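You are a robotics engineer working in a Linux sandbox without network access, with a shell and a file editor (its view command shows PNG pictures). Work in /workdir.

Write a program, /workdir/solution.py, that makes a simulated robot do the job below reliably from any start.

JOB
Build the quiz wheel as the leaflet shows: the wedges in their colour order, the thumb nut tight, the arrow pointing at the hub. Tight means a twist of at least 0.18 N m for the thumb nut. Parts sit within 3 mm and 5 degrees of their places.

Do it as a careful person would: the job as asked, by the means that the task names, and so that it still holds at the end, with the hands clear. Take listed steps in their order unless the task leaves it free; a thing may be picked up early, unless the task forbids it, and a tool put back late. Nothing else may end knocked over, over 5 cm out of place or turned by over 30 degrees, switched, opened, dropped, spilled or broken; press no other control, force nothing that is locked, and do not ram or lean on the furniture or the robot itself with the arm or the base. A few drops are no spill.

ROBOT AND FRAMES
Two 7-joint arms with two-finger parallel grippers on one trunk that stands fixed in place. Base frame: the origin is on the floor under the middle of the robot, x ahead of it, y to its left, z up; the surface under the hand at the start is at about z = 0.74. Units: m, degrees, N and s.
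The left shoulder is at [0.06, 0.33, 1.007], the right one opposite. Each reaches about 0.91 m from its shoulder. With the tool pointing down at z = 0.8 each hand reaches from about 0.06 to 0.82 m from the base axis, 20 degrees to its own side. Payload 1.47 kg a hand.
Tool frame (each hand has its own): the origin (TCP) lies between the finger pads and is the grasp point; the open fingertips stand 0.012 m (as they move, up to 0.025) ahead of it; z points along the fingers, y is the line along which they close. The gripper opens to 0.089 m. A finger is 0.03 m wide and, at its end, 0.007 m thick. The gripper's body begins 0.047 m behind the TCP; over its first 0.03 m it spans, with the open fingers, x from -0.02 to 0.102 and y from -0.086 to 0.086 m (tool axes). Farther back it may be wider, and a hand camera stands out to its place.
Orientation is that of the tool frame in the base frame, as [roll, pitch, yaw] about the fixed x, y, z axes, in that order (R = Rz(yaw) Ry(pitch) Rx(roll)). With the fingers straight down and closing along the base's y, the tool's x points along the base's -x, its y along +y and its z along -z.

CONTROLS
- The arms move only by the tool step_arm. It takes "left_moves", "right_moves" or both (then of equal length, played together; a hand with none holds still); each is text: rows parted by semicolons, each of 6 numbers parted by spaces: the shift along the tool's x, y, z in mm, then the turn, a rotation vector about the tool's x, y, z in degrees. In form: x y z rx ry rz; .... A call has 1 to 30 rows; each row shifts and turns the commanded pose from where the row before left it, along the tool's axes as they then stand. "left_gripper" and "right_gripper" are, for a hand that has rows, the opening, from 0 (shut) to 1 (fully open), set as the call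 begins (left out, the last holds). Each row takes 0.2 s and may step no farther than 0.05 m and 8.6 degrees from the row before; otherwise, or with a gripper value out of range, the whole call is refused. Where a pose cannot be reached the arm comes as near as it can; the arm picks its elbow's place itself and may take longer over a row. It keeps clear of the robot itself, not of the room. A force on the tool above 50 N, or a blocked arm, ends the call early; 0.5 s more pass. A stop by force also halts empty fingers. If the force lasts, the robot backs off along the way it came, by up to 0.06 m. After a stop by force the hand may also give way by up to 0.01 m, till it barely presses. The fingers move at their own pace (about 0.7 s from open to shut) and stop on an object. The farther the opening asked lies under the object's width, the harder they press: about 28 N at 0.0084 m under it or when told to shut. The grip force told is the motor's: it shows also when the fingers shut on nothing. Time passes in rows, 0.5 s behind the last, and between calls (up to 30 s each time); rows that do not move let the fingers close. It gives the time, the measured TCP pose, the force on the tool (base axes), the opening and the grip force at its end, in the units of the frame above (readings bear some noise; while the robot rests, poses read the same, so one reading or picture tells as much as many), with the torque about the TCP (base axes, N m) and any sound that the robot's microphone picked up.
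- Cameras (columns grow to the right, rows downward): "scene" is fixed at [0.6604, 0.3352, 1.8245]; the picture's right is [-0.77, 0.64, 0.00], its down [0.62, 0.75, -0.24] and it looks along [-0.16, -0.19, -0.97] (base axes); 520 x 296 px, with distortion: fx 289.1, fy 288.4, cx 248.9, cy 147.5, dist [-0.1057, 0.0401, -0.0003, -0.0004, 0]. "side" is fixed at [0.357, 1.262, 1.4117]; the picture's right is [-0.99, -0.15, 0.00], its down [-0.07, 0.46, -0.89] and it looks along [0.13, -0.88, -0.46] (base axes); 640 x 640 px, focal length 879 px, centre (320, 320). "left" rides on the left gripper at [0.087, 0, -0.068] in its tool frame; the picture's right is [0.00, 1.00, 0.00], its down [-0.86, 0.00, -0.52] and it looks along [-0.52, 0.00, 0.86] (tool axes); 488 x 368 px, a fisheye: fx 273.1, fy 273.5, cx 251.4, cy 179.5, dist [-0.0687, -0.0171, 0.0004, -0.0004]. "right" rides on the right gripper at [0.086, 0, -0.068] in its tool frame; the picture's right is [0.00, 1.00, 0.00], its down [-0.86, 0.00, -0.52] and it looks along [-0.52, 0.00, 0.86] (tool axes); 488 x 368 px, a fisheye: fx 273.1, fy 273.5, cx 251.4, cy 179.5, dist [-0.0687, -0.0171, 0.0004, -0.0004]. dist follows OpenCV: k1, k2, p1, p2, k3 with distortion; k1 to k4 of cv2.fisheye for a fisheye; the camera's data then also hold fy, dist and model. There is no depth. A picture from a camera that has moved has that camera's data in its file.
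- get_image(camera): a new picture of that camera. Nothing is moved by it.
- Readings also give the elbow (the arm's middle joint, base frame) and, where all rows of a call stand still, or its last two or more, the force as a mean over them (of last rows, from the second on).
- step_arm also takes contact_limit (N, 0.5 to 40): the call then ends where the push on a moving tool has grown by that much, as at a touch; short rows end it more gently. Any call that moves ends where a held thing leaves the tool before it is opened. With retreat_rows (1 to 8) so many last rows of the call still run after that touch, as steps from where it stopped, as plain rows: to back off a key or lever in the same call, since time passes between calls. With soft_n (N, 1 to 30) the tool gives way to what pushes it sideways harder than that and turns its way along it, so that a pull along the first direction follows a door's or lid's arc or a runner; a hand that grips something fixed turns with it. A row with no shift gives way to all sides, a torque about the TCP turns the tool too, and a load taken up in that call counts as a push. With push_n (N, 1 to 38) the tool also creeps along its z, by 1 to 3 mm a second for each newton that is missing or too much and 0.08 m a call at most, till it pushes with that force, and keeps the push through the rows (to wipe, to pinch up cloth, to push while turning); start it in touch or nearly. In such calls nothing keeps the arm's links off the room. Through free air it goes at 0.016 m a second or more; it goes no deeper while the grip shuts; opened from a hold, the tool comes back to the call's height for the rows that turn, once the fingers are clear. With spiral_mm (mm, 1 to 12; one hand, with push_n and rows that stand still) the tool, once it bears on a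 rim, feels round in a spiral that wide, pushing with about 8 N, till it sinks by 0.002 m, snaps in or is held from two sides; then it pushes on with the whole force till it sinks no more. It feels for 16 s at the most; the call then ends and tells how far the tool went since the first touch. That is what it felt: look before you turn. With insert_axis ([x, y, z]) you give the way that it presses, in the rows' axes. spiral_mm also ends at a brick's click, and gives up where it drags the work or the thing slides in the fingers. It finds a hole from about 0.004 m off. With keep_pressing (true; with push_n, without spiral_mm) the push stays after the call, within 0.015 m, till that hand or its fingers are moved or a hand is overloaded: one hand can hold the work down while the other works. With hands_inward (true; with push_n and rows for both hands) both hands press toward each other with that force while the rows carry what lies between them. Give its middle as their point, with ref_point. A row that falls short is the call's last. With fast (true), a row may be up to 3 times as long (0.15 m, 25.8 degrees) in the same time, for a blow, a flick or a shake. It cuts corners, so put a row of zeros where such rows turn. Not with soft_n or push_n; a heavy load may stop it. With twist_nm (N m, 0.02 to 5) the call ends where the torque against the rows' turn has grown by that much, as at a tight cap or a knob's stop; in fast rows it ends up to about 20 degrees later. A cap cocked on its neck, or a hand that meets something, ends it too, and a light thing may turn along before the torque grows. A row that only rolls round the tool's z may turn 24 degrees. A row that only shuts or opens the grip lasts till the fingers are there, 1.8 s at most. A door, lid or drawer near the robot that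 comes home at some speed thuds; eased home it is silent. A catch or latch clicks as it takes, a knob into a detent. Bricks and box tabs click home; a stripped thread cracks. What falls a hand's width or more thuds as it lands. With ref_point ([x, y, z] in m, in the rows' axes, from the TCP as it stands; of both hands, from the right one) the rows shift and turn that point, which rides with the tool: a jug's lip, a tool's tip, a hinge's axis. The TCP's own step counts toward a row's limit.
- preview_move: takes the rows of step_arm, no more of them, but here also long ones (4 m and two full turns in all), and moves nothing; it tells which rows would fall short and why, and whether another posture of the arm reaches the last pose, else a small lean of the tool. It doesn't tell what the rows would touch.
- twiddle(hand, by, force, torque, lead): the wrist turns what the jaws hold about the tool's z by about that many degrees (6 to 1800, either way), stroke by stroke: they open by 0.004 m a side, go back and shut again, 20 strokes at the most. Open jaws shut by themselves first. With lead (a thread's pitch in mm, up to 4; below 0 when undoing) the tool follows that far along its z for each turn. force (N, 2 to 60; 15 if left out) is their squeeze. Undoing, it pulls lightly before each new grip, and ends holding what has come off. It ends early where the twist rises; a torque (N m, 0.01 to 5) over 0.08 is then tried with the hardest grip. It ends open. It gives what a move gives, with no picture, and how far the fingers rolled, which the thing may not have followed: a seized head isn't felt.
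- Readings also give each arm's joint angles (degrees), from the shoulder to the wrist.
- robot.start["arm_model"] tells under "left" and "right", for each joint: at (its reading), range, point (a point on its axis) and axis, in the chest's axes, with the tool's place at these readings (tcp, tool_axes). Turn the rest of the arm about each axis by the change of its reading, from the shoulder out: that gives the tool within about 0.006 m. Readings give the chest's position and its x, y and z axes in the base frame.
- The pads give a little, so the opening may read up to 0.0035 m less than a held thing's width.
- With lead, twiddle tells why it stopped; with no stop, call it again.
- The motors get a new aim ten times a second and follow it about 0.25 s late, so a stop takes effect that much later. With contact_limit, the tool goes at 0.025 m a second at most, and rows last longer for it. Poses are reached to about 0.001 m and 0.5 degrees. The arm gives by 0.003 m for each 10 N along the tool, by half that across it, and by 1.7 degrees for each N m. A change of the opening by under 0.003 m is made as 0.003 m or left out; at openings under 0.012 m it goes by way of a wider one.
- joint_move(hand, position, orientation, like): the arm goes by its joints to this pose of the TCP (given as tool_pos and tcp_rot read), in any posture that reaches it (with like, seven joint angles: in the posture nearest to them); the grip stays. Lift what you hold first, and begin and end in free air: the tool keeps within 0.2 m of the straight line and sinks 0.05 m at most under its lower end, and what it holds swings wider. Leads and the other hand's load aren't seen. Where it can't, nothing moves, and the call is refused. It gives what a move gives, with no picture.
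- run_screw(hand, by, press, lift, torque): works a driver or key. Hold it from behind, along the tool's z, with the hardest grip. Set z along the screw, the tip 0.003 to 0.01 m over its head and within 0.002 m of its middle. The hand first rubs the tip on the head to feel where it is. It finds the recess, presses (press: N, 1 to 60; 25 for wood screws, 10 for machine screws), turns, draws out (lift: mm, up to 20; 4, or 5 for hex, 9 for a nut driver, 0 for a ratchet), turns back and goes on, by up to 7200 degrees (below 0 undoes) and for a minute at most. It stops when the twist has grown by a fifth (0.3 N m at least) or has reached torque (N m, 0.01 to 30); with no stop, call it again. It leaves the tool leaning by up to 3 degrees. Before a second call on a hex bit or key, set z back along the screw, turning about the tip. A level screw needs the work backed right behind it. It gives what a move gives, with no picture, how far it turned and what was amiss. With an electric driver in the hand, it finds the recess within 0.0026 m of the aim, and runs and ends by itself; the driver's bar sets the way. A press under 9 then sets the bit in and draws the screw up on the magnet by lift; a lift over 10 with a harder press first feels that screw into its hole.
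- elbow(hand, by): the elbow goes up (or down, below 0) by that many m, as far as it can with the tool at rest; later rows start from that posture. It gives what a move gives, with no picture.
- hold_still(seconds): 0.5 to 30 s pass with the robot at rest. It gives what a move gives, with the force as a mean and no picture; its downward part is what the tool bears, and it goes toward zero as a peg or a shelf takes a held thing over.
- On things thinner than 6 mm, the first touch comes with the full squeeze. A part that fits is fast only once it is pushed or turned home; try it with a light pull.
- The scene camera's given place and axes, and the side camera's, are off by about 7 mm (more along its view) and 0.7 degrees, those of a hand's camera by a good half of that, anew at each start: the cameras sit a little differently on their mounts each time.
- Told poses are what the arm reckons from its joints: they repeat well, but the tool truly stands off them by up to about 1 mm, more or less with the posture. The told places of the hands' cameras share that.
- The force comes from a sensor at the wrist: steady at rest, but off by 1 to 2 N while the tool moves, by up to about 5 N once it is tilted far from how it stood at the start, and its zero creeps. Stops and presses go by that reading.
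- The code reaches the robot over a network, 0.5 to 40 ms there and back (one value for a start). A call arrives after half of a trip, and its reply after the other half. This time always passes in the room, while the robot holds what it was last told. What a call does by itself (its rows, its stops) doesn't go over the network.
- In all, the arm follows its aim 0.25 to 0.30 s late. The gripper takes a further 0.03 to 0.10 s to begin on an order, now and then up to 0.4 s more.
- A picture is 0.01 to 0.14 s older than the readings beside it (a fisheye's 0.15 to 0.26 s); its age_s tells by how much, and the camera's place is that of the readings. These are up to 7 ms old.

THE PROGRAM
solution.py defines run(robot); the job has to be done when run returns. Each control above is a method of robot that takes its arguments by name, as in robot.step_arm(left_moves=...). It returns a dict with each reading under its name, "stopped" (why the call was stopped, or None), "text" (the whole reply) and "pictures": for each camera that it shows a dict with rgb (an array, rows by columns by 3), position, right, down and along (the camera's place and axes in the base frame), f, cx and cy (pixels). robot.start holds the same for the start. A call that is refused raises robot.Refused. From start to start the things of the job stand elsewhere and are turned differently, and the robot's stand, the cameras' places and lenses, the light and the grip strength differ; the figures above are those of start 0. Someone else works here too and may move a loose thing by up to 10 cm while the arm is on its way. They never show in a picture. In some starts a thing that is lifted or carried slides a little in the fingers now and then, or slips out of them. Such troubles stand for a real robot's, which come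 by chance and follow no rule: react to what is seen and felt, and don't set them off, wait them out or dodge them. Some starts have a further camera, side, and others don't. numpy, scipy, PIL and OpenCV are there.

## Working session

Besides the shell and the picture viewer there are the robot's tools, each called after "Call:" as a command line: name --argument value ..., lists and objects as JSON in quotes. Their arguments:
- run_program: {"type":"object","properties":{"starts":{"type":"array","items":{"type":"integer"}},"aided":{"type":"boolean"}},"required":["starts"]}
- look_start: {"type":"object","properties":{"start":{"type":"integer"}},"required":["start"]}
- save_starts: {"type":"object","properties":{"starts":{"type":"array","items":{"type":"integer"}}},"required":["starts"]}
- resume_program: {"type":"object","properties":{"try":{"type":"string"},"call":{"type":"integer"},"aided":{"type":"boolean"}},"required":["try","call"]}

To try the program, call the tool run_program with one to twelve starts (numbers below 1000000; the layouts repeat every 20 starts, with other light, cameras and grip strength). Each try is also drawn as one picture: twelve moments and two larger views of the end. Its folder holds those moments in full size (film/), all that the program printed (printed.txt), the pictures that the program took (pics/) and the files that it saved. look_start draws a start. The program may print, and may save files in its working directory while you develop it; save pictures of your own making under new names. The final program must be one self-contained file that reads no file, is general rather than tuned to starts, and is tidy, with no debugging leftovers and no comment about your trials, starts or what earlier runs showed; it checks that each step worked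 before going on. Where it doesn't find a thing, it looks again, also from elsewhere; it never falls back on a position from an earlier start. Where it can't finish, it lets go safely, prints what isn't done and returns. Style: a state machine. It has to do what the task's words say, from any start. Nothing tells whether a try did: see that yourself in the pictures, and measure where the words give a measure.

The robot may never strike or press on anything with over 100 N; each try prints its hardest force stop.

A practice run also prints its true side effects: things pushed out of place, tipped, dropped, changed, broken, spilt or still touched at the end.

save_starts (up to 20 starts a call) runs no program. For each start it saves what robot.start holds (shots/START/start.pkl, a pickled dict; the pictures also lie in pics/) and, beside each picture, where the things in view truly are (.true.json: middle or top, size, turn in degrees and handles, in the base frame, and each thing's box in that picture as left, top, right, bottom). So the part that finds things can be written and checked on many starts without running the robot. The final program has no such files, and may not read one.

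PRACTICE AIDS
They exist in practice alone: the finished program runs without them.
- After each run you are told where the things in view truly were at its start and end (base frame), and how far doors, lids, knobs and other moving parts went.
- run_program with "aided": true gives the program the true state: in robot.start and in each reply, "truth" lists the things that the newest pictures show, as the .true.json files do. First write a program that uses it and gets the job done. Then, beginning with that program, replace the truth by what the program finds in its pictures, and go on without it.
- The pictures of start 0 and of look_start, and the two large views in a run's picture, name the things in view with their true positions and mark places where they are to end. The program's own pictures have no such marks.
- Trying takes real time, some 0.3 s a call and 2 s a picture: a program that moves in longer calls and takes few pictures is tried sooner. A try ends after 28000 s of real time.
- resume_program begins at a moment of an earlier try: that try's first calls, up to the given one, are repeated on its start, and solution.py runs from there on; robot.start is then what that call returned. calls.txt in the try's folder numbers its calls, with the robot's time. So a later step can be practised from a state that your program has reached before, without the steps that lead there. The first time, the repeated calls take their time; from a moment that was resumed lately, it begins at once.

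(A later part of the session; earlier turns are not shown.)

```bash
cd /workdir; cat src/i_skills.py
```

```text
# ---------------------------------------------------------------- looking

NEAR, FAR = 0.19, 0.36      # camera distances for a close look and for an overview
HEADROOM = 0.10             # above the table, a hand and its load are clear of everything


class Observer:
    """Moves the hands about over the table and keeps the picture of it up to date."""

    def __init__(self, robot):
        self.rig = Rig(robot)
        self.left, self.right = Arm(self.rig, "left"), Arm(self.rig, "right")
        self.bench = Bench()
        self.parts = catalogue(self.bench)
        self.held = {self.left: None, self.right: None}
        self.search_rolls = itertools.cycle((0, 45, -45))

    def other(self, arm):
        return self.right if arm is self.left else self.left

    def check_hold(self, arm):
        held = self.held[arm]
        if held and arm.width < held.grip.width - 0.006:
            self.held[arm] = None
            raise Setback(f"the {held.part.name} slipped out of the fingers")

    def raised(self, arm, pose):
        """The pose lifted, if need be, till hand and load are clear of all on the table."""
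        points, held = hand_shape(0.012, 0.06).corners(Pose()), self.held[arm]
        if held:
            points = np.vstack([points, held.part.shape.corners(held.pose)])
        return pose.shifted(Z * max(0, self.bench.table + HEADROOM - pose(points)[:, 2].min()))

    def travel(self, arm, goal, opening=None):
        """Rise, go across and come down gently to goal; an opening is set once the hand is up."""
        clear, over = self.raised(arm, arm.aim), self.raised(arm, goal)
        try:
            if clear.p[2] > arm.aim.p[2] + 0.002:
                arm.go(clear)
                self.check_hold(arm)
            arm.go(over, opening=opening)
            if over.p[2] > goal.p[2] and arm.feel(goal, force=6, step=0.005):
                raise Setback(f"something is in the {arm.hand} hand's way")
        finally:
            self.check_hold(arm)

    @staticmethod
    def rest_pose(arm):
        place = np.array([0.35, 0.44 * arm.side, 1.0])
        return Pose(place, hand_axes(arm.bearing(place)))

    def rest(self, arm):
        if arm.aim.gap(self.rest_pose(arm))[0] > 0.02:
            self.travel(arm, self.rest_pose(arm))
        if abs(arm.read("joint angles")[2]) > 45:
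            arm.swing_to(self.rest_pose(arm))

    def arm_for(self, point):
        """The arm on that side of the table, with the other one out of its way."""
        arm = self.left if point[1] > 0 else self.right
        self.rest(self.other(arm))
        return arm

    def look_from(self, arm, spot, distance, roll=0.0, lean=20.0):
        self.travel(arm, arm.vantage(spot, distance, roll, lean),
                    None if self.held[arm] else FULL_OPENING)
        return arm.look()

    def look_twice(self, arm, spot, distance, roll=0.0):
        """Two views of a spot, from places side by side."""
        aside = along(arm.bearing(spot) + roll + 90) * (0.03 + 0.1 * distance)
        return [self.look_from(arm, spot + side * aside, distance, roll) for side in (-1, 1)]

    def search_base(self, arm):
        """A view that shows the base, and the base's pose."""
        spots = [(0.48, 0.0), (0.40, 0.15), (0.40, -0.15), (0.60, 0.15), (0.60, -0.15)]
        for x, y in [base.p[:2] for base in self.bench.bases.values()][:1] + spots:
            view = self.look_from(arm, np.array([x, y, self.bench.table]), FAR)
            balance_colours(view)
            base = find_base(view, self.bench.table, self.bench.landmark())
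            if base:
                return view, base
        raise Setback("the base is nowhere in view")

    def learn_base(self, arm):
        """Find the base, and learn the camera's mount from several views of it."""
        view, base = self.search_base(arm)
        middle = base(np.r_[BASE_OUTLINE.mean(0), 0])
        views = [view] + [self.look_from(arm, middle, 0.26, roll * arm.side, lean)
                          for roll, lean in ((-110, -5), (0, 0), (60, 40), (110, 0))]
        base, support = calibrate(arm.camera, views, BASE, base)
        if support < 0.9 or any(flat_distance(base.p, other.p) > 0.005 or base.gap(other)[1] > 1.5
                                for other in self.bench.bases.values()):
            raise Setback("the views of the base do not agree")
        self.bench.bases[arm], self.bench.table = base, base.p[2] - BASE_HEIGHT

    def load_of(self, arm):
        held = self.held[arm]
        return [(held.part.shape, arm.tool @ held.pose)] if held else []

    def follow_base(self, arm, view):
        """Bring the base's pose up to date from a view that shows enough of it."""
        on_it = [thing for thing in self.bench.assembly(arm) if thing[0] is not DISH]
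        fit = fit_shape(self.bench.landmark(), self.bench.bases[arm], [view], level(0.003, 0.0001, 2),
                        (5, 3, 2, 2), on_it + self.load_of(arm))
        if fit.count > 25:
            if fit.support < 0.6:
                raise Setback("the base is not where it was")
            self.bench.move_base(arm, fit.pose)

    def follow_wheel(self, arm, view):
        """See from above how the dish has spun, and where in it each wedge now lies. A wedge
        that is not in its place any more counts as loose again."""
        bench, base = self.bench, self.bench.bases[arm]
        patch = np.array([[x, y, WEDGE_HEIGHT] for x in (0.015, 0.038) for y in (-0.02, -0.01, 0.01, 0.02)])

        def agreement(spun):
            scores = [view.sample(wedge(number).colour, view.project((base @ spun @ place)(patch)))
                      for number, place in bench.wheel.items()]
            return np.sum(scores) / len(patch) - abs(spun.yaw) / 200

        spun = max((Pose(R=turn(Z, yaw)) for yaw in range(-180, 180, 3)), key=agreement)
        bench.wheel = {number: spun @ place for number, place in bench.wheel.items()}
        for number, place in list(bench.wheel.items()):
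            del bench.wheel[number]
            fit = fit_shape(wedge(number).using("top"), base @ place, [view], level(0.004, 0.0001, 6),
                            (12, 8, 5, 3, 2, 2), bench.assembly(arm))
            place = (base.inverse() @ fit.pose).levelled()
            if fit.support > 0.6 and flat_distance(place(-KNOB_RADIUS * X), np.zeros(3)) < 0.005:
                bench.wheel[number] = place
            else:
                bench.loose[self.parts[f"{WEDGE_ORDER[number]} wedge"]].insert(0, fit.pose)

    def look_at_base(self, arm):
        """A view from above, by which the base is brought up to date even if it was moved."""
        view = self.look_from(arm, self.bench.bases[arm].p, 0.24)
        try:
            self.follow_base(arm, view)
        except Setback:
            self.bench.move_base(arm, self.search_base(arm)[1])
            view = self.look_from(arm, self.bench.bases[arm].p, 0.24)
            self.follow_base(arm, view)
        self.follow_wheel(arm, view)
        return view

    def note_parts(self, arm, views, parts):
        """Enter where two views show these parts, and strike them where they no longer do."""
        for part in parts:
            found = [fit.pose for fit in part.find(views)
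                     if not self.bench.is_built(arm, part, fit.pose)]
            unseen = [pose for pose in self.bench.loose.get(part, [])
                      if not all(view.sees(pose.p[None], 40)[0] for view in views)
                      and all(flat_distance(pose.p, new.p) > 0.03 for new in found)]
            self.bench.loose[part] = found + unseen

    def overlook(self, spot, parts, roll=0.0):
        arm = self.arm_for(spot)
        views = self.look_twice(arm, spot, FAR, roll * arm.side)
        if arm is self.right:
            self.bench.board = find_board(views, self.bench.table) or self.bench.board
        self.note_parts(arm, views, parts)

    def search_spots(self, side):
        """Places to look over, beginning beside the base on the given side."""
        offsets = [(-0.06, 0.29), (-0.10, 0.12), (-0.12, 0.44), (0.08, 0.42), (0.08, 0.1), (-0.06, -0.2)]
        return [self.bench.middle + [dx, side * dy, 0] for dx, dy in offsets]

    def review(self, views, found):
        """Correct or strike what was noted around a part that close views have just shown."""
        for part, poses in self.bench.loose.items():
            for pose in [pose for pose in poses if flat_distance(pose.p, found.p) < 0.12]:
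                fit = fit_shape(part.shape, pose, views, loose(0.01, 10), (12, 8, 5, 3, 2, 2))
                if fit.count > 40:
                    pose.p, pose.R = fit.pose.p, fit.pose.R
                if (fit.count > 40 and fit.support < part.sure - 0.1
                        or flat_distance(pose.p, found.p) < 0.02):
                    poses.remove(pose)

    def look_closely(self, part, hint):
        """The arm for a part near the hint, and the part's pose; None if it is not there.
        The hand looks again till the whole part shows clearly."""
        misses = 0
        for roll in (0, 60, 0, -60):
            spot = part.shape.corners(hint).mean(0)
            spot[2] = np.clip(spot[2], self.bench.table + 0.015, self.bench.table + 0.06)
            arm = self.arm_for(spot)
            views = self.look_twice(arm, spot, NEAR + 0.07 * (part.shape is DISH), roll * arm.side)
            fits = [fit for fit in part.find(views) if not self.bench.is_built(arm, part, fit.pose)]
            misses += not fits
            if misses == 2:
                break
            if fits:
                fit = min(fits, key=lambda fit: flat_distance(fit.pose.p, hint.p) - 0.2 * fit.support)
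                corners, hint = part.shape.corners(fit.pose), fit.pose
                if (fit.support > part.sure and flat_distance(corners.mean(0), spot) < 0.04
                        and all(view.sees(corners).mean() > 0.85 for view in views)):
                    self.review(views, fit.pose)
                    self.bench.loose[part].insert(0, fit.pose)
                    return arm, fit.pose
        return None

    def locate(self, part):
        """Look closely where the part was seen; failing that, search the table for it."""
        roll = next(self.search_rolls)
        for spot in [None] + self.search_spots(1 if part.is_wedge else -1):
            if spot is not None:
                self.overlook(spot, [part], roll)
            while self.bench.loose.get(part):
                found = self.look_closely(part, self.bench.loose[part].pop(0))
                if found:
                    return found
        raise Setback(f"the {part.name} is nowhere in view")


# ---------------------------------------------------------------- taking and putting

class Worker(Observer):
    """Takes parts, passes them from hand to hand and puts them in place."""

    def placing(self, arm, grip, in_hand, places):
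        """The easiest of the part's possible places, given relative to the base, and its cost."""
        base, back = self.bench.bases[arm], in_hand.inverse()

        def further(place):
            tool = base @ place @ back
            reach = all(arm.posture(pose) is not None for pose in (tool, tool.shifted(0.06 * Z)))
            return crowding(grip.hand, tool, self.bench.fixtures()) if reach else np.inf

        return cheapest([(strain(arm, base @ place @ back), place) for place in places], further, 1)

    def passing(self, giver, grip, in_hand, seconds):
        """Where to hold a part up, and which of the (cost, grip) pairs the other hand then
        uses. The hands meet in a V."""
        taker, giving = self.other(giver), in_hand.inverse()
        spot = np.array([0.42, 0.1 * giver.side, self.bench.table + 0.18])
        options = []
        for cost, second in seconds:
            cost += crowding(second.hand, second.tool, [(grip.hand, giving)], margin=0.004)
            across, up = unit(np.array([[1, -1], [-1, -1]]) @ [giving.R[:, 2], second.tool.R[:, 2]])
            for yaw, tilt in itertools.product(range(-45, 46, 15), range(-30, 31, 10)):
                axes = turn(Z, 90 * taker.side + yaw) @ turn(Y, tilt) @ [across, np.cross(up, across), up]
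                pose = Pose(spot - axes @ second.tool.p, axes)
                options.append((cost + (yaw / 45) ** 2 + strain(giver, pose @ giving)
                                + strain(taker, pose @ second.tool), (pose, second)))

        def further(option):
            ends = ((giver, option[0] @ giving), (taker, option[0] @ option[1].tool))
            cost = 0.0
            for (arm, tool), back in itertools.product(ends, (0, 0.08)):
                joints = arm.posture(tool @ Pose(-back * Z))
                if joints is None:
                    return np.inf
                cost += ramp(joints[5], 35, 15)
            return cost

        return cheapest(options, further, 8)

    def plan_grip(self, arm, part, pose, sequel):
        """The best grip on a part; sequel(grip) is the cost of what follows with that grip."""
        obstacles = self.bench.obstacles(arm, skip=pose)

        def further(grip):
            tool = pose @ grip.tool
            cost = crowding(grip.hand, tool, obstacles)
            apart = hand_shape(grip.width + 0.003, grip.opening)
            if (cost == np.inf or clearance(apart, tool, part.shape, pose) < -0.001
                    or any(arm.posture(tool.shifted(rise * Z)) is None for rise in (0, 0.08))):
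                return np.inf
            return cost + sequel(grip)

        grip, _ = cheapest([(grip.cost + strain(arm, pose @ grip.tool), grip) for grip in part.grips
                            if (pose.R @ grip.tool.R)[2, 2] < -0.5], further)
        if grip is None:
            raise Setback(f"there is no way to grip the {part.name} as it lies")
        return grip

    def take(self, arm, part, pose, grip, others):
        """Grip a part, after a last look at it from just behind the grip."""
        self.travel(arm, pose @ grip.tool @ Pose(-0.035 * Z), grip.opening)
        fit = fit_shape(part.shape, pose, [arm.look()], [0.002, 0.002, 0.0005, 1, 1, 3], (5, 3, 2, 2),
                        others)
        if fit.count > 25 and fit.support < 0.45:
            raise Setback(f"the {part.name} is not where it was")
        tool = fit.pose @ grip.tool
        touched = arm.feel(tool @ Pose(2 * grip.sink * Z), step=0.003)
        short = -(tool.inverse() @ arm.tool).p[2]
        if touched and short > 0.003:
            raise Setback(f"something is in the fingers' way at the {part.name}")
        arm.set_opening(0)
        if not -0.0045 < arm.width - grip.width < 0.003:
            arm.set_opening(grip.opening)
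            raise Setback(f"the fingers missed the {part.name}")
        self.held[arm] = held = Held(part, grip, pose)
        off = (arm.tool.inverse() @ tool).p
        held.pose = held.pose.shifted(off * [1, 0, not grip.sink])

    def fetch(self, part, sequel):
        """The arm that holds the part, after finding and taking it if none does."""
        for arm, held in self.held.items():
            if held and held.part is part:
                self.rest(self.other(arm))
                return arm
        arm, pose = self.locate(part)
        grip = self.plan_grip(arm, part, pose, functools.partial(sequel, arm))
        self.take(arm, part, pose, grip, self.bench.holder())
        self.bench.loose[part].remove(pose)
        return arm

    def fetch_for(self, part, places):
        return self.fetch(part, lambda arm, grip: self.placing(arm, grip, grip.in_hand, places)[1])

    def pass_over(self, giver, seconds):
        """Hand the held part to the other hand, which takes it by one of the given grips."""
        taker, held = self.other(giver), self.held[giver]
        plan, _ = self.passing(giver, held.grip, held.pose, seconds)
        if plan is None:
            raise Setback(f"the {held.part.name} cannot be passed as it is held")
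        pose, grip = plan
        self.travel(giver, pose @ held.pose.inverse())
        self.measure_held(giver, giver.look())
        pose = giver.tool @ held.pose
        self.travel(taker, pose @ grip.tool @ Pose(-0.08 * Z), grip.opening)
        hand = [(hand_shape(held.grip.width, held.grip.width), giver.tool)]
        pose = fit_shape(held.part.shape, pose, [taker.look()], [0.003] * 3 + [1] * 3, others=hand).pose
        self.take(taker, held.part, pose, grip, hand)
        self.let_go(giver, 0.08)
        self.rest(giver)
        return taker

    def measure_held(self, arm, view):
        """See how the part really sits in the fingers; it may have slid or swung in them."""
        self.check_hold(arm)
        held, tool = self.held[arm], view.tool
        shape = held.part.shape.using("all")
        best = fit_shape(shape, tool @ held.pose, [view], [0.001, 0.0005, 0.0003 if held.grip.sink else 0.001, 1, 2, 3],
                         (4, 3, 2, 2), axes=tool.R)
        if best.support < 0.8:
            pads = Pose(0.015 * Z)
            fits = [fit_shape(shape, tool @ pads @ Pose([dx, 0, dz], turn(Y, swing)) @ pads.inverse()
                              @ held.pose, [view], [0.003, 0.0005, 0.003, 1, 8, 8], axes=tool.R)
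                    for dx, dz, swing in itertools.product((-0.004, 0, 0.004), (0, 0.005), (-10, 0, 10))]
            moved = max(fits, key=lambda fit: fit.support)
            best = moved if moved.support > max(0.75, best.support + 0.12) else best
        if best.support > 0.5:
            held.pose = tool.inverse() @ best.pose

    def tool_for(self, arm, place, rise=0.0):
        """The tool pose that holds the part so far above a place on the base."""
        return (self.bench.bases[arm] @ place).shifted(rise * Z) @ self.held[arm].pose.inverse()

    def held_place(self, arm):
        return self.bench.bases[arm].inverse() @ arm.tool @ self.held[arm].pose

    def hover(self, arm, place, rise):
        """Carry the part over its place, and look at both."""
        self.travel(arm, self.tool_for(arm, place, rise))
        view = arm.look()
        self.measure_held(arm, view)
        self.follow_base(arm, view)
        return view

    def aim_at(self, arm, places, height):
        """Bring the held part to just above that height, over the easiest of its places."""
        held = self.held[arm]
        place, _ = self.placing(arm, held.grip, held.pose, places)
        if place is None:
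            raise Setback(f"the place for the {held.part.name} is out of reach")
        self.hover(arm, place, height - place.p[2] + 0.015)
        arm.settle(self.tool_for(arm, place, height - place.p[2] + 0.004))
        return place

    def press_down(self, arm, force, **options):
        arm.step([STILL] * 2, push_n=force, insert_axis=(arm.aim.R.T @ -Z).tolist(), **options)
        arm.resync()
        self.check_hold(arm)

    def insert(self, arm, places, top, rim):
        """Lower the held part from above top to its place. If it is caught at the height of
        a rim, feel round for the hole."""
        place = self.aim_at(arm, places, top)
        for _ in range(3):
            arm.feel(arm.aim.shifted((place.p[2] - 0.003 - self.held_place(arm).p[2]) * Z), force=5)
            self.check_hold(arm)
            if self.held_place(arm).p[2] < rim - 0.006:
                return place
            self.press_down(arm, 10, spiral_mm=5)
        raise Setback(f"the {self.held[arm].part.name} does not go into its place")

    def let_go(self, arm, back=0.02):
        arm.set_opening(self.held[arm].grip.opening)
        self.held[arm] = None
        arm.go(arm.aim @ Pose(-back * Z))

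    def feel_top(self, arm, top, opening, force):
        """Press with the fingertips where a part's top should be; gives how much higher it is."""
        base = self.bench.bases[arm]
        tips = base(top)
        lean = 15 * (flat_distance(tips, arm.shoulder) > 0.68)
        tool = Pose(tips, hand_axes(arm.bearing(tips), lean)) @ Pose(-finger_tip(opening) * Z)
        self.travel(arm, tool.shifted(0.035 * Z), opening)
        arm.feel(tool.shifted(-0.006 * Z), step=0.003)
        if arm.tool.p[2] > tool.p[2] - 0.004:
            self.press_down(arm, force)
        return arm.tool.p[2] - tool.p[2]

    def set_down(self, arm):
        """Lay the held part down gently where it was taken from. The arrow goes to the middle
        of the emptied board on this arm's side, with its foot away from the arm."""
        held = self.held[arm]
        pose = held.origin
        if held.part.shape is ARROW:
            spot = self.search_spots(arm.side)[0] + (BOARD_HEIGHT + 0.01) * Z
            poses = [Pose(spot, hand_axes(yaw) @ held.pose.R) for yaw in range(0, 360, 20)]
            pose = min(poses, key=lambda pose: 3 * strain(arm, pose @ held.pose.inverse())
                       + pose.R[:, 2] @ along(arm.bearing(spot)))
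        tool = pose @ held.pose.inverse()
        self.travel(arm, tool.shifted(0.025 * Z))
        arm.feel(tool.shifted(-0.03 * Z), step=0.003)
        self.bench.loose[held.part].insert(0, arm.tool @ held.pose)
        self.let_go(arm)
```

```bash
cd /workdir; cat src/j_job.py
```

```text
# ---------------------------------------------------------------- the job

class State(enum.Enum):
    SURVEY = "find the base and the parts"
    COLLAR = "put the collar on the axle"
    DISH = "put the dish on the axle"
    WEDGES = "lay the wedges in their colour order"
    DISC = "put the hub disc on"
    NUT = "start the thumb nut on its thread"
    TIGHTEN = "tighten the thumb nut"
    ARROW = "stand the arrow in its socket"
    CHECK = "check the finished wheel"
    DONE = "done"


TRIES = 6                       # for each step
THREAD_PITCH = 1.25             # mm
REGRIP_COST = 12
TIGHT = 0.28                    # N m
# A wedge's way in: how far out and up from its place, and how far its nose dips.
WEDGE_PATH = ((0.007, 0.016, 5), (0.007, 0.0075, 5), (0, 0.0075, 5), (0, 0.002, 0), (0, -0.003, 0))
NUT_SEAT = SHOULDER_HEIGHT + DISC_HEIGHT
ARROW_PLACE = Pose([SOCKET_DISTANCE, 0, -SOCKET_DEPTH], turn(Z, 180))


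def on_axle(height):
    """The places of a round part on the axle, at every turn."""
    return [Pose(height * Z, turn(Z, yaw)) for yaw in range(0, 360, 20)]


class Job(Worker):
    """The leaflet's steps. Each does its work, checks it and gives the next state."""

    def survey(self):
        bench = self.bench
        bench.bases.clear()
        for arm in (self.left, self.right):
            arm.swing_to(self.rest_pose(arm))
        for arm in (self.right, self.left):
            self.rest(self.other(arm))
            self.learn_base(arm)
            if arm is self.right:
                bench.middle = bench.bases[arm](np.r_[BASE_OUTLINE.mean(0), -BASE_HEIGHT])
            self.overlook(self.search_spots(arm.side)[0],
                          [part for part in self.parts.values() if part.is_wedge == (arm is self.left)])
            if bench.board:
                bench.middle[:2] = np.clip(bench.middle[:2], bench.board.p[:2] + [-0.04, 0.26],
                                           bench.board.p[:2] + [0.03, 0.32])
        return State.COLLAR

    def mount(self, name, seat, height, rim):
        """Slide a part down the axle, then press on it and feel that it is at its height."""
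        part = self.parts[name]
        arm = self.fetch_for(part, on_axle(seat))
        self.insert(arm, on_axle(seat), STUD_HEIGHT, rim)
        self.let_go(arm)
        self.bench.built[part] = Pose(seat * Z)
        self.look_at_base(arm)
        if abs(self.feel_top(arm, (seat + height) * Z, 0.019, 8)) > 0.003:
            del self.bench.built[part]
            raise Setback(f"the {name} is not seated")

    def collar(self):
        self.mount("collar", 0, COLLAR_HEIGHT, SHOULDER_HEIGHT)
        return State.DISH

    def dish(self):
        self.mount("dish", COLLAR_HEIGHT, HUB_HEIGHT, SHOULDER_HEIGHT)
        return State.WEDGES

    def wedges(self):
        """Lay one wedge: nose first over the rim, in toward the hub, then level and down."""
        bench = self.bench
        number = next((k for k in range(len(WEDGE_ORDER)) if k not in bench.wheel), None)
        if number is None:
            return State.DISC
        part, slot = self.parts[f"{WEDGE_ORDER[number]} wedge"], bench.slot(number)
        arm = self.fetch_for(part, [slot])
        self.hover(arm, slot, 0.02)
        path = [self.tool_for(arm, slot @ Pose([out, 0, up], turn(Y, -dip))) for out, up, dip in WEDGE_PATH]
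        arm.settle(path[0])
        off = arm.aim.p - path[0].p
        arm.feel(*[pose.shifted(off) for pose in path[1:]], step=0.0012)
        self.check_hold(arm)
        place = self.held_place(arm)
        if place.p[2] > slot.p[2] + 0.0025:
            raise Setback(f"the {part.name} does not go into the dish")
        arm.go(arm.aim.shifted(0.001 * Z))
        self.let_go(arm, 0.035)
        bench.wheel[number] = slot
        views = [arm.look(), self.look_at_base(arm)]
        if number not in bench.wheel:
            raise Setback(f"the {part.name} is not in its place")
        place = bench.wheel.pop(number)
        fit = fit_shape(part.shape.using("top"), bench.bases[arm] @ place, views,
                        [0.002, 0.002, 0.002, 4, 4, 3], (5, 3, 2, 2), bench.assembly(arm))
        if fit.pose.p[2] > bench.bases[arm](place.p)[2] + 0.003 or fit.pose.tilt > 3.5:
            bench.loose[part].insert(0, fit.pose)
            raise Setback(f"the {part.name} does not lie flat in the dish")
        bench.wheel[number] = place
        return State.WEDGES

    def disc(self):
        self.mount("disc", SHOULDER_HEIGHT, DISC_HEIGHT, STUD_HEIGHT)
        return State.NUT

    def roll_nut(self, arm, degrees, **options):
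        """Turn the hand about the axle; clockwise from above tightens."""
        count = int(np.ceil(abs(degrees) / 8))
        axis = arm.tool.inverse()(self.bench.bases[arm](STUD_HEIGHT * Z))
        stopped = arm.step([f"0 0 0 0 0 {degrees / count:.3f}"] * count,
                           ref_point=(axis * [1, 1, 0]).tolist(), **options)
        arm.resync()
        return stopped

    def nut(self):
        part = self.parts["nut"]
        arm = self.fetch_for(part, on_axle(STUD_HEIGHT))
        place = self.aim_at(arm, on_axle(STUD_HEIGHT), STUD_HEIGHT)
        arm.feel(self.tool_for(arm, place, -0.006), force=3, step=0.001)
        self.roll_nut(arm, -90, push_n=3)
        self.roll_nut(arm, 210, push_n=3)
        self.check_hold(arm)
        return State.TIGHTEN

    def tighten(self):
        arm = self.right
        for _ in range(3):
            if self.rig.call("twiddle", hand=arm.hand, by=1800, lead=THREAD_PITCH, torque=TIGHT):
                break
        arm.resync()
        self.bench.built[self.parts["nut"]] = Pose(NUT_SEAT * Z)
        self.let_go(arm)
        self.look_at_base(arm)
        return State.ARROW

    def arrow(self):
        """The arrow goes in held by its head; one that lies is taken by its post and passed."""
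        part = self.parts["arrow"]
        heads = {arm: {grip: self.placing(arm, grip, grip.in_hand, [ARROW_PLACE])[1]
                       for grip in part.grips if grip.kind == "head"} for arm in self.held}
        seconds = {self.other(arm): sorted(((grip.cost + cost, grip) for grip, cost in costs.items()),
                                           key=lambda pair: pair[0])[:4] for arm, costs in heads.items()}

        def sequel(arm, grip):
            if grip.kind == "post":
                return min(self.passing(arm, grip, grip.in_hand, seconds[arm])[1], REGRIP_COST)
            return min(heads[arm].get(grip, np.inf), REGRIP_COST)

        arm = self.fetch(part, sequel)
        if sequel(arm, self.held[arm].grip) == REGRIP_COST:
            self.set_down(arm)
            raise Setback("the arrow had to be moved before it can be gripped well")
        if self.held[arm].grip.kind == "post":
            arm = self.pass_over(arm, seconds[arm])
        self.insert(arm, [ARROW_PLACE], 0, 0)
        self.press_down(arm, 15)
        self.let_go(arm)
        self.bench.built[part] = ARROW_PLACE
        self.look_at_base(arm)
        self.feel_top(arm, ARROW_PLACE(ARROW_HEIGHT * Z), 0, 25)
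        return State.CHECK

    def check(self):
        for arm in self.held:
            self.rest(arm)
        return State.DONE

    def recover(self, setbacks):
        """Get the hands up and look at the base afresh. A part that keeps failing is laid down
        for a new grip."""
        for arm in self.held:
            arm.resync()
            arm.go(self.raised(arm, arm.aim))
        for arm, held in self.held.items():
            if held and setbacks % 3 == 0:
                self.set_down(arm)
        if len(self.bench.bases) == 2:
            arm = self.right if self.held[self.left] else self.left
            self.rest(self.other(arm))
            self.look_at_base(arm)

    def work(self, state=State.SURVEY):
        setbacks = 0
        while state is not State.DONE and setbacks < TRIES:
            try:
                if setbacks:
                    self.recover(setbacks)
                state, setbacks = getattr(self, state.name.lower())(), 0
            except Setback as setback:
                setbacks += 1
                print(f"Setback while trying to {state.value}: {setback}.")
```

```bash
cd /workdir; cat src/c_view.py src/d_fit.py src/e_parts.py
```

```text
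# ---------------------------------------------------------------- pictures

class Camera:
    """What is learned about a hand camera: the error of its mount and its colour cast."""

    def __init__(self):
        self.error = np.zeros(6)
        self.gain = np.ones(3)


def finger_tip(width):
    """How far the fingertips stand ahead of the TCP at this opening."""
    return np.sqrt(0.055 ** 2 - (width / 2 - 0.009) ** 2) - 0.030


def finger_blocks(width):
    """The room that fingers and gripper body take up in the hand camera's picture."""
    inner, tip = width / 2, finger_tip(width)
    spans = [(0.0165, inner - 0.0005, inner + 0.009, tip + 0.0015),
             (0.0185, inner - 0.0005, inner + 0.018, tip - 0.019),
             (0.021, max(inner - 0.02, 0.0), inner + 0.04, tip - 0.048)]
    blocks = [Prism(rectangle(-x, x, *sorted((side * y0, side * y1))), -0.1, z, step=1)
              for x, y0, y1, z in spans for side in (-1, 1)]
    return blocks + [Prism(rectangle(-0.04, 0.04, -0.06, 0.06), -0.1, -0.046, step=1)]


class View:
    """One picture of a fisheye hand camera, with the hand's pose and opening. The camera's
    place is reckoned from the hand's, so that what is seen can be reached as it is seen."""

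    def __init__(self, picture, camera, tool, width):
        self.camera, self.tool = camera, tool
        self.raw = picture["rgb"].astype(np.float32)
        axes = np.c_[picture["right"], picture["down"], picture["along"]]
        self.told = Pose(tool(CAMERA_PLACE), Rotation.from_matrix(axes).as_matrix())
        self.focal = np.array([picture["f"], picture.get("fy", picture["f"])])
        self.centre = np.array([picture["cx"], picture["cy"]])
        self.dist = np.r_[np.asarray(picture["dist"], float)[3::-1], 1.0]
        self.fingers = finger_blocks(width)
        self.maps = {}

    @property
    def pose(self):
        return self.told @ Pose().nudged(self.camera.error)

    def project(self, points, pose=None):
        pose = pose or self.pose
        local = (np.asarray(points) - pose.p) @ pose.R
        radius = np.maximum(np.hypot(local[..., 0], local[..., 1]), 1e-9)
        theta = np.minimum(np.arctan2(radius, local[..., 2]), 1.5)
        bent = theta * np.polyval(self.dist, theta ** 2)
        return local[..., :2] * (bent / radius)[..., None] * self.focal + self.centre

    def rays(self, pixels):
        offset = (np.asarray(pixels, float) - self.centre) / self.focal
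        table = np.linspace(0, 1.4, 400)
        theta = np.interp(np.linalg.norm(offset, axis=-1),
                          table * np.polyval(self.dist, table ** 2), table)[..., None]
        return np.concatenate([unit(offset) * np.sin(theta), np.cos(theta)], -1) @ self.pose.R.T

    def on_plane(self, pixels, height):
        rays, eye = self.rays(pixels), self.pose.p
        return eye + rays * (height - eye[2]) / np.minimum(rays[..., 2:], -1e-3)

    def sees(self, points, margin=4):
        """Which points lie in the picture and are not behind the hand itself."""
        pixels = self.project(points)
        size = np.array(self.raw.shape[1::-1])
        good = ((pixels > margin) & (pixels < size - 1 - margin)).all(1)
        good &= np.linalg.norm((pixels - self.centre) / self.focal, axis=1) < 0.86
        to_tool = self.tool.inverse()
        eye, local = to_tool(self.pose.p), to_tool(points)
        for block in self.fingers:
            good &= block.entry(eye, local) > 1
        return good

    def map(self, name):
        """The white-balanced picture ("rgb"), or how much each pixel shows a named colour."""
        if name not in self.maps:
            if name == "rgb":
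                self.maps[name] = self.raw * self.camera.gain.astype(np.float32)
            else:
                self.maps[name] = colour_score(self.map("rgb"), name)
        return self.maps[name]

    def sample(self, name, pixels):
        image = self.map(name)
        pixels = np.asarray(pixels, np.float32)
        if pixels.size == 0:
            return np.zeros(pixels.shape[:-1] + image.shape[2:], np.float32)
        grid = pixels if pixels.ndim == 3 else pixels[None]
        values = cv2.remap(image, grid, None, cv2.INTER_LINEAR, borderMode=cv2.BORDER_REPLICATE)
        return values if pixels.ndim == 3 else values[0]


# ---------------------------------------------------------------- fitting shapes to pictures

# Hue, the hue's half width, and the saturations between which a colour fades in.
COLOURS = {"red": (358, 13, 0.35, 0.6), "yellow": (47, 8, 0.6, 0.8), "green": (130, 35, 0.25, 0.5),
           "blue": (224, 22, 0.3, 0.55), "wood": (36, 14, 0.1, 0.25)}


def ramp(value, low, high):
    return np.clip((value - low) / (high - low), 0, 1)


def colour_score(rgb, name):
    """From 0 to 1, how well each pixel shows the named colour."""
    hsv = cv2.cvtColor(cv2.GaussianBlur(rgb, (0, 0), 0.6), cv2.COLOR_RGB2HSV)
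    hue, saturation, value = np.moveaxis(hsv, -1, 0)
    if name == "black":
        score = ramp(value, 85, 55) * ramp(saturation * value, 28, 16)
    elif name == "pale":
        score = ramp(value, 35, 60) * ramp(saturation, 0.28, 0.16)
    elif name == "orange":
        score = (ramp(saturation * (1 - hue / 60), 0.33, 0.42) * ramp(hue, 9, 14)
                 * ramp(value, 15, 35))
    else:
        middle, spread, low, high = COLOURS[name]
        score = (ramp(np.abs(wrap(hue - middle)), spread + 3, spread - 3)
                 * ramp(saturation, low, high) * ramp(value, 15, 35))
    return score.astype(np.float32)


class Shape:
    """A part as prisms. Its colour helps to tell its edges from others: by "outline" only
    those against the background count, by "top" those of its top faces, by "all" both."""

    def __init__(self, prisms, colour, edges, caps=()):
        self.prisms, self.colour, self.edges, self.caps = prisms, colour, edges, caps
        self.solids = [prism for prism in prisms if not prism.hole] + list(caps)
        self.cloud = np.vstack([part for solid in self.solids
                                for part in (solid.corners, solid.points[~solid.upright])])

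    @property
    def members(self):
        return [(self, Pose())]

    def using(self, edges):
        return Shape(self.prisms, self.colour, edges, self.caps)

    def entry(self, pose, eye, points):
        back = pose.inverse()
        return np.min([solid.entry(back(eye), back(points)) for solid in self.solids], 0)

    def corners(self, pose):
        return pose(np.vstack([solid.corners for solid in self.solids]))

    def contour(self, pose, view, others=()):
        """Visible edge points in the shape's own frame, with their pixels and outward normals."""
        eye = pose.inverse()(view.pose.p)
        found = []
        for prism in self.prisms:
            ahead = (prism.normals @ eye - prism.offsets)[prism.faces]
            facing = ahead > 0
            outline = facing.sum(1) == 1
            sight = np.linalg.norm(prism.points - eye, axis=1)
            side_pixels = view.focal[0] * prism.height * ahead[:, 0] / sight ** 2
            rim = prism.on_top & facing[:, 1]
            if prism.hole:
                keep = rim
            elif self.edges == "outline":
                keep = outline
            else:
                keep = rim & ((side_pixels < 0.4) | (side_pixels > 4))
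                if self.edges == "all":
                    keep |= outline & ~rim & (side_pixels > 0.4) | outline & prism.upright
            points, tangents = prism.points[keep], prism.tangents[keep]
            across = unit(np.cross(tangents, points - eye))
            side = np.where(outline[:, None], prism.bulge, prism.normals[prism.faces[:, 0]])
            if prism.hole:
                side = -prism.normals[prism.faces[:, 0]]
            across *= np.where((across * side[keep]).sum(1) < 0, -1, 1)[:, None]
            free = np.ones(len(points), bool)
            for solid in self.solids:
                if solid is not prism and not prism.hole:
                    limit = np.inf if self.edges == "outline" else 0.995
                    for shift in (-0.0012, 0.0012):
                        free &= solid.entry(eye, points + shift * across) >= limit
            found.append(np.c_[points, tangents, across][free])
        found = np.vstack(found)
        world = pose(found[:, :3])
        if len(found):
            free = view.sees(world)
            for shape, where in others:
                free &= shape.entry(where, view.pose.p, world) > 0.995
            found, world = found[free], world[free]
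        pixels = view.project(world)
        tangent = view.project(world + 1e-4 * found[:, 3:6] @ pose.R.T) - pixels
        across = view.project(world + 1e-4 * found[:, 6:9] @ pose.R.T) - pixels
        normals = unit(tangent[:, ::-1] * [1, -1])
        normals *= np.sign((normals * across).sum(1))[:, None]
        return found[:, :3], pixels, normals


class Group:
    """Shapes at fixed places in one frame, to be fitted as a whole."""

    def __init__(self, members):
        self.members = members


def find_edges(view, shape, pixels, normals, reach):
    """Offset of the likeliest edge along each normal, in pixels, and how clear it is."""
    steps = np.arange(-reach - 3, reach + 3.1, 0.5)
    lines = pixels[:, None] + steps[None, :, None] * normals[:, None]
    aside = normals[:, None, ::-1] * [1, -1]
    profile = sum(view.sample("rgb", lines + k * aside) for k in (-1, 0, 1)) / 3
    slope = ndimage.gaussian_filter1d(profile, 1.4, axis=1, order=1) * 2
    level = ndimage.gaussian_filter1d(profile.max(2), 3, axis=1)
    strength = np.linalg.norm(slope, axis=2) * np.sqrt(120 / (level + 20))
    colour = view.sample(shape.colour, lines)
    inside, outside = colour[:, 2:-10], colour[:, 10:-2]
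    if shape.edges == "outline":
        gate = np.maximum(inside, colour[:, :-12]) * (1 - np.minimum(outside, colour[:, 12:]))
    else:
        gate = np.maximum(inside, 0.6 * (shape.edges == "all")) * (1 - 0.5 * outside)
    middle, before, after = strength[:, 6:-6], strength[:, 5:-7], strength[:, 7:-5]
    clearness = (middle >= before) * (middle > after) * gate * np.sqrt(middle)
    best = np.argmax(clearness * np.exp(-0.5 * (steps[6:-6] / reach) ** 2), 1)
    pick = np.arange(len(pixels)), best
    bend = np.minimum(before[pick] - 2 * middle[pick] + after[pick], -1e-6)
    offset = steps[6:-6][best] + np.clip(0.25 * (before[pick] - after[pick]) / bend, -0.25, 0.25)
    return offset, ramp(clearness[pick], 0.7, 2.0)


class Fit:
    """A fitted pose, and the share of the shape's visible edges that the pictures bear out."""

    def __init__(self, pose, support, count):
        self.pose, self.support, self.count = pose, support, count


def match_edges(shape, pose, views, reach, others):
    matches, members = [], shape.members
    for view, (member, place) in itertools.product(views, members):
        around = [(other, pose @ where) for other, where in members if where is not place]
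        points, pixels, normals = member.contour(pose @ place, view, around + list(others))
        if len(points):
            offset, weight = find_edges(view, member, pixels, normals, reach)
            matches.append((view, place(points), pixels + offset[:, None] * normals, normals, weight))
    return matches


def solve(residuals, weights, start, prior, spread, scale):
    """Robust Gauss-Newton steps on residuals(x), with x drawn toward prior by spread."""
    x = np.array(start, float)
    base = residuals(x)
    jacobian = np.stack([(residuals(x + 1e-6 * e) - base) / 1e-6 for e in np.eye(len(x))], 1)
    stiffness = 1 / np.asarray(spread, float) ** 2
    step = np.zeros(len(x))
    for _ in range(5):
        w = weights / (1 + ((base + jacobian @ step) / scale) ** 2) ** 2 / max(scale, 1) ** 2
        step = -np.linalg.solve(jacobian.T @ (w[:, None] * jacobian) + np.diag(stiffness),
                                jacobian.T @ (w * base) + stiffness * (x - prior))
    return x + step


def fit_shape(shape, guess, views, spread, reaches=(8, 5, 3, 2, 2), others=(), axes=np.eye(3)):
    """Move a shape from guess till its edges meet those in the views. spread holds how far
    it may be off: metres along the three axes, then degrees about them."""
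    spread = np.r_[spread[:3], np.radians(spread[3:]), 0.15]
    x = np.zeros(7)

    def placed(v):
        return guess.nudged(np.r_[axes @ v[:3], axes @ v[3:6]])

    for reach in reaches:
        matches = match_edges(shape, placed(x), views, reach, others)
        if not matches:
            return Fit(guess, 0.0, 0)

        def residuals(v):
            pose = placed(v)
            return np.concatenate([((view.project(pose(points)) - seen) * normals).sum(1) + v[6]
                                   for view, points, seen, normals, _ in matches])

        weights = np.concatenate([match[4] for match in matches])
        x = solve(residuals, weights, x, np.zeros(7), spread, reach / 2)
    near = weights * ramp(np.abs(residuals(x)), 1.4, 0.7)
    return Fit(placed(x), near.mean(), len(near))


def calibrate(camera, views, shape, guess):
    """Find the camera's mount error together with the pose of a level shape that stands
    still in all the views. Gives that pose and its support."""
    spread = np.r_[[0.004] * 3, [0.008] * 3, 0.02, 0.02, 0.01, 0.2, 0.2]
    x = np.r_[camera.error, np.zeros(5)]

    def placed(v):
        return guess.nudged(np.r_[v[6:9], 0, 0, v[9]])

    def residuals(v):
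        mount, pose = Pose().nudged(v[:6]), placed(v)
        return np.concatenate([
            ((view.project(pose(points), view.told @ mount) - seen) * normals).sum(1) + v[10]
            for view, points, seen, normals, _ in matches])

    for reach in (14, 10, 7, 5, 3, 2, 2):
        matches = match_edges(shape, placed(x), views, reach, ())
        weights = np.concatenate([match[4] for match in matches])
        x = solve(residuals, weights, x, np.zeros(len(x)), spread, reach / 2)
        camera.error = x[:6]
    return placed(x), (weights * ramp(np.abs(residuals(x)), 1.4, 0.7)).mean()


# ---------------------------------------------------------------- the parts

def ring(radius, bore, height, colour, edges):
    """A ring whose origin is the middle of its underside."""
    return Shape([Prism(circle(radius, 40), 0, height), Prism(circle(bore, 20), 0, height, hole=True)],
                 colour, edges)


def wedge_outline():
    inner, outer, gap, half = 0.021, 0.095, 0.00038, np.radians(22.5)
    arc = np.linspace(-1, 1, 9) * (half - np.arcsin(gap / outer))
    y = inner * np.tan(half) - gap / np.cos(half)
    outline = np.vstack([[inner, -y], outer * np.c_[np.cos(arc), np.sin(arc)], [inner, y]])
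    return outline - [KNOB_RADIUS, 0]


WEDGE_ORDER = ("green", "red", "yellow", "blue") * 2    # anticlockwise, from the arrow's left

BASE_HEIGHT = 0.022
SHOULDER_HEIGHT, STUD_HEIGHT = 0.0425, 0.0615           # of the axle, above the base
SOCKET_DISTANCE, SOCKET_DEPTH = 0.122, 0.016
BOARD_HEIGHT = 0.012
COLLAR_HEIGHT, DISC_HEIGHT, NUT_HEIGHT = 0.012, 0.009, 0.016
DISH_FLOOR, DISH_RIM, HUB_HEIGHT = 0.005, 0.012, 0.030
KNOB_RADIUS = 0.0495                                    # from the axle to a seated wedge's knob
WEDGE_HEIGHT, KNOB_HEIGHT = 0.010, 0.026
HEAD_BOTTOM, ARROW_HEIGHT = 0.062, 0.074

# The base's origin is at the axle's foot, with x toward the socket.
BASE_OUTLINE = rectangle(-0.115, 0.145, -0.085, 0.085)
BASE = Shape([Prism(BASE_OUTLINE, -BASE_HEIGHT, 0, step=0.004),
              Prism(rectangle(-0.006, 0.006, -0.006, 0.006) + [SOCKET_DISTANCE, 0], -0.01, 0,
                    hole=True)],
             "wood", "top", caps=[Prism(circle(0.007, 12), 0, STUD_HEIGHT)])
# The parts board's origin is the middle of its top; its pegs and holder stand along -x.
BOARD_OUTLINE = rectangle(-0.150, 0.150, -0.152, 0.152)
BOARD = Shape([Prism(BOARD_OUTLINE, -BOARD_HEIGHT, 0, step=0.006)], "wood", "top")
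PEGS = Shape([Prism(circle(0.003, 8) + [-0.118, y], 0, 0.006) for y in (0.110, 0.040, -0.030)],
             "wood", "top")
HOLDER_PLACE = Pose([-0.118, -0.115, 0.024])
HOLDER = Shape([Prism(rectangle(-0.014, 0.014, -0.014, 0.014), -0.024, 0),
                Prism(rectangle(-0.0063, 0.0063, -0.0063, 0.0063), -0.02, 0, hole=True)], "wood", "top")
# The leaflet's origin is the middle of its lower edge, with x up its face.
LEAFLET = Shape([Prism(rectangle(0, 0.32, -0.3, 0.3), -0.1, 0, step=0.02)], None, None)
COLLAR = ring(0.015, 0.0072, COLLAR_HEIGHT, "pale", "top")
DISC = ring(0.0229, 0.0046, DISC_HEIGHT, "pale", "top")
NUT = Shape([Prism(circle(0.0157, 40), 0.004, NUT_HEIGHT),
             Prism(circle(0.004, 16), 0, NUT_HEIGHT, hole=True)], "orange", "all")
DISH = Shape([Prism(circle(0.0998, 120), 0, DISH_RIM, step=0.005)], "black", "outline",
             caps=[Prism(circle(0.020, 20), 0, HUB_HEIGHT)])
# A wedge's origin is under its knob, with x toward its rim.
WEDGES = {colour: Shape([Prism(wedge_outline(), 0, WEDGE_HEIGHT, step=0.0025)], colour, "outline",
                        caps=[Prism(circle(0.0068, 12), WEDGE_HEIGHT, KNOB_HEIGHT)])
          for colour in WEDGE_ORDER}
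# The arrow's origin is the foot of its post, with x toward its point.
HEAD_OUTLINE = np.array([[-8, -14], [6, -14], [42, 0], [6, 14], [-8, 14]]) / 1000
ARROW = Shape([Prism(rectangle(-0.006, 0.006, -0.006, 0.006), 0, HEAD_BOTTOM),
               Prism(HEAD_OUTLINE, HEAD_BOTTOM, ARROW_HEIGHT)], "orange", "outline")


def wedge(number):
    return WEDGES[WEDGE_ORDER[number]]
```

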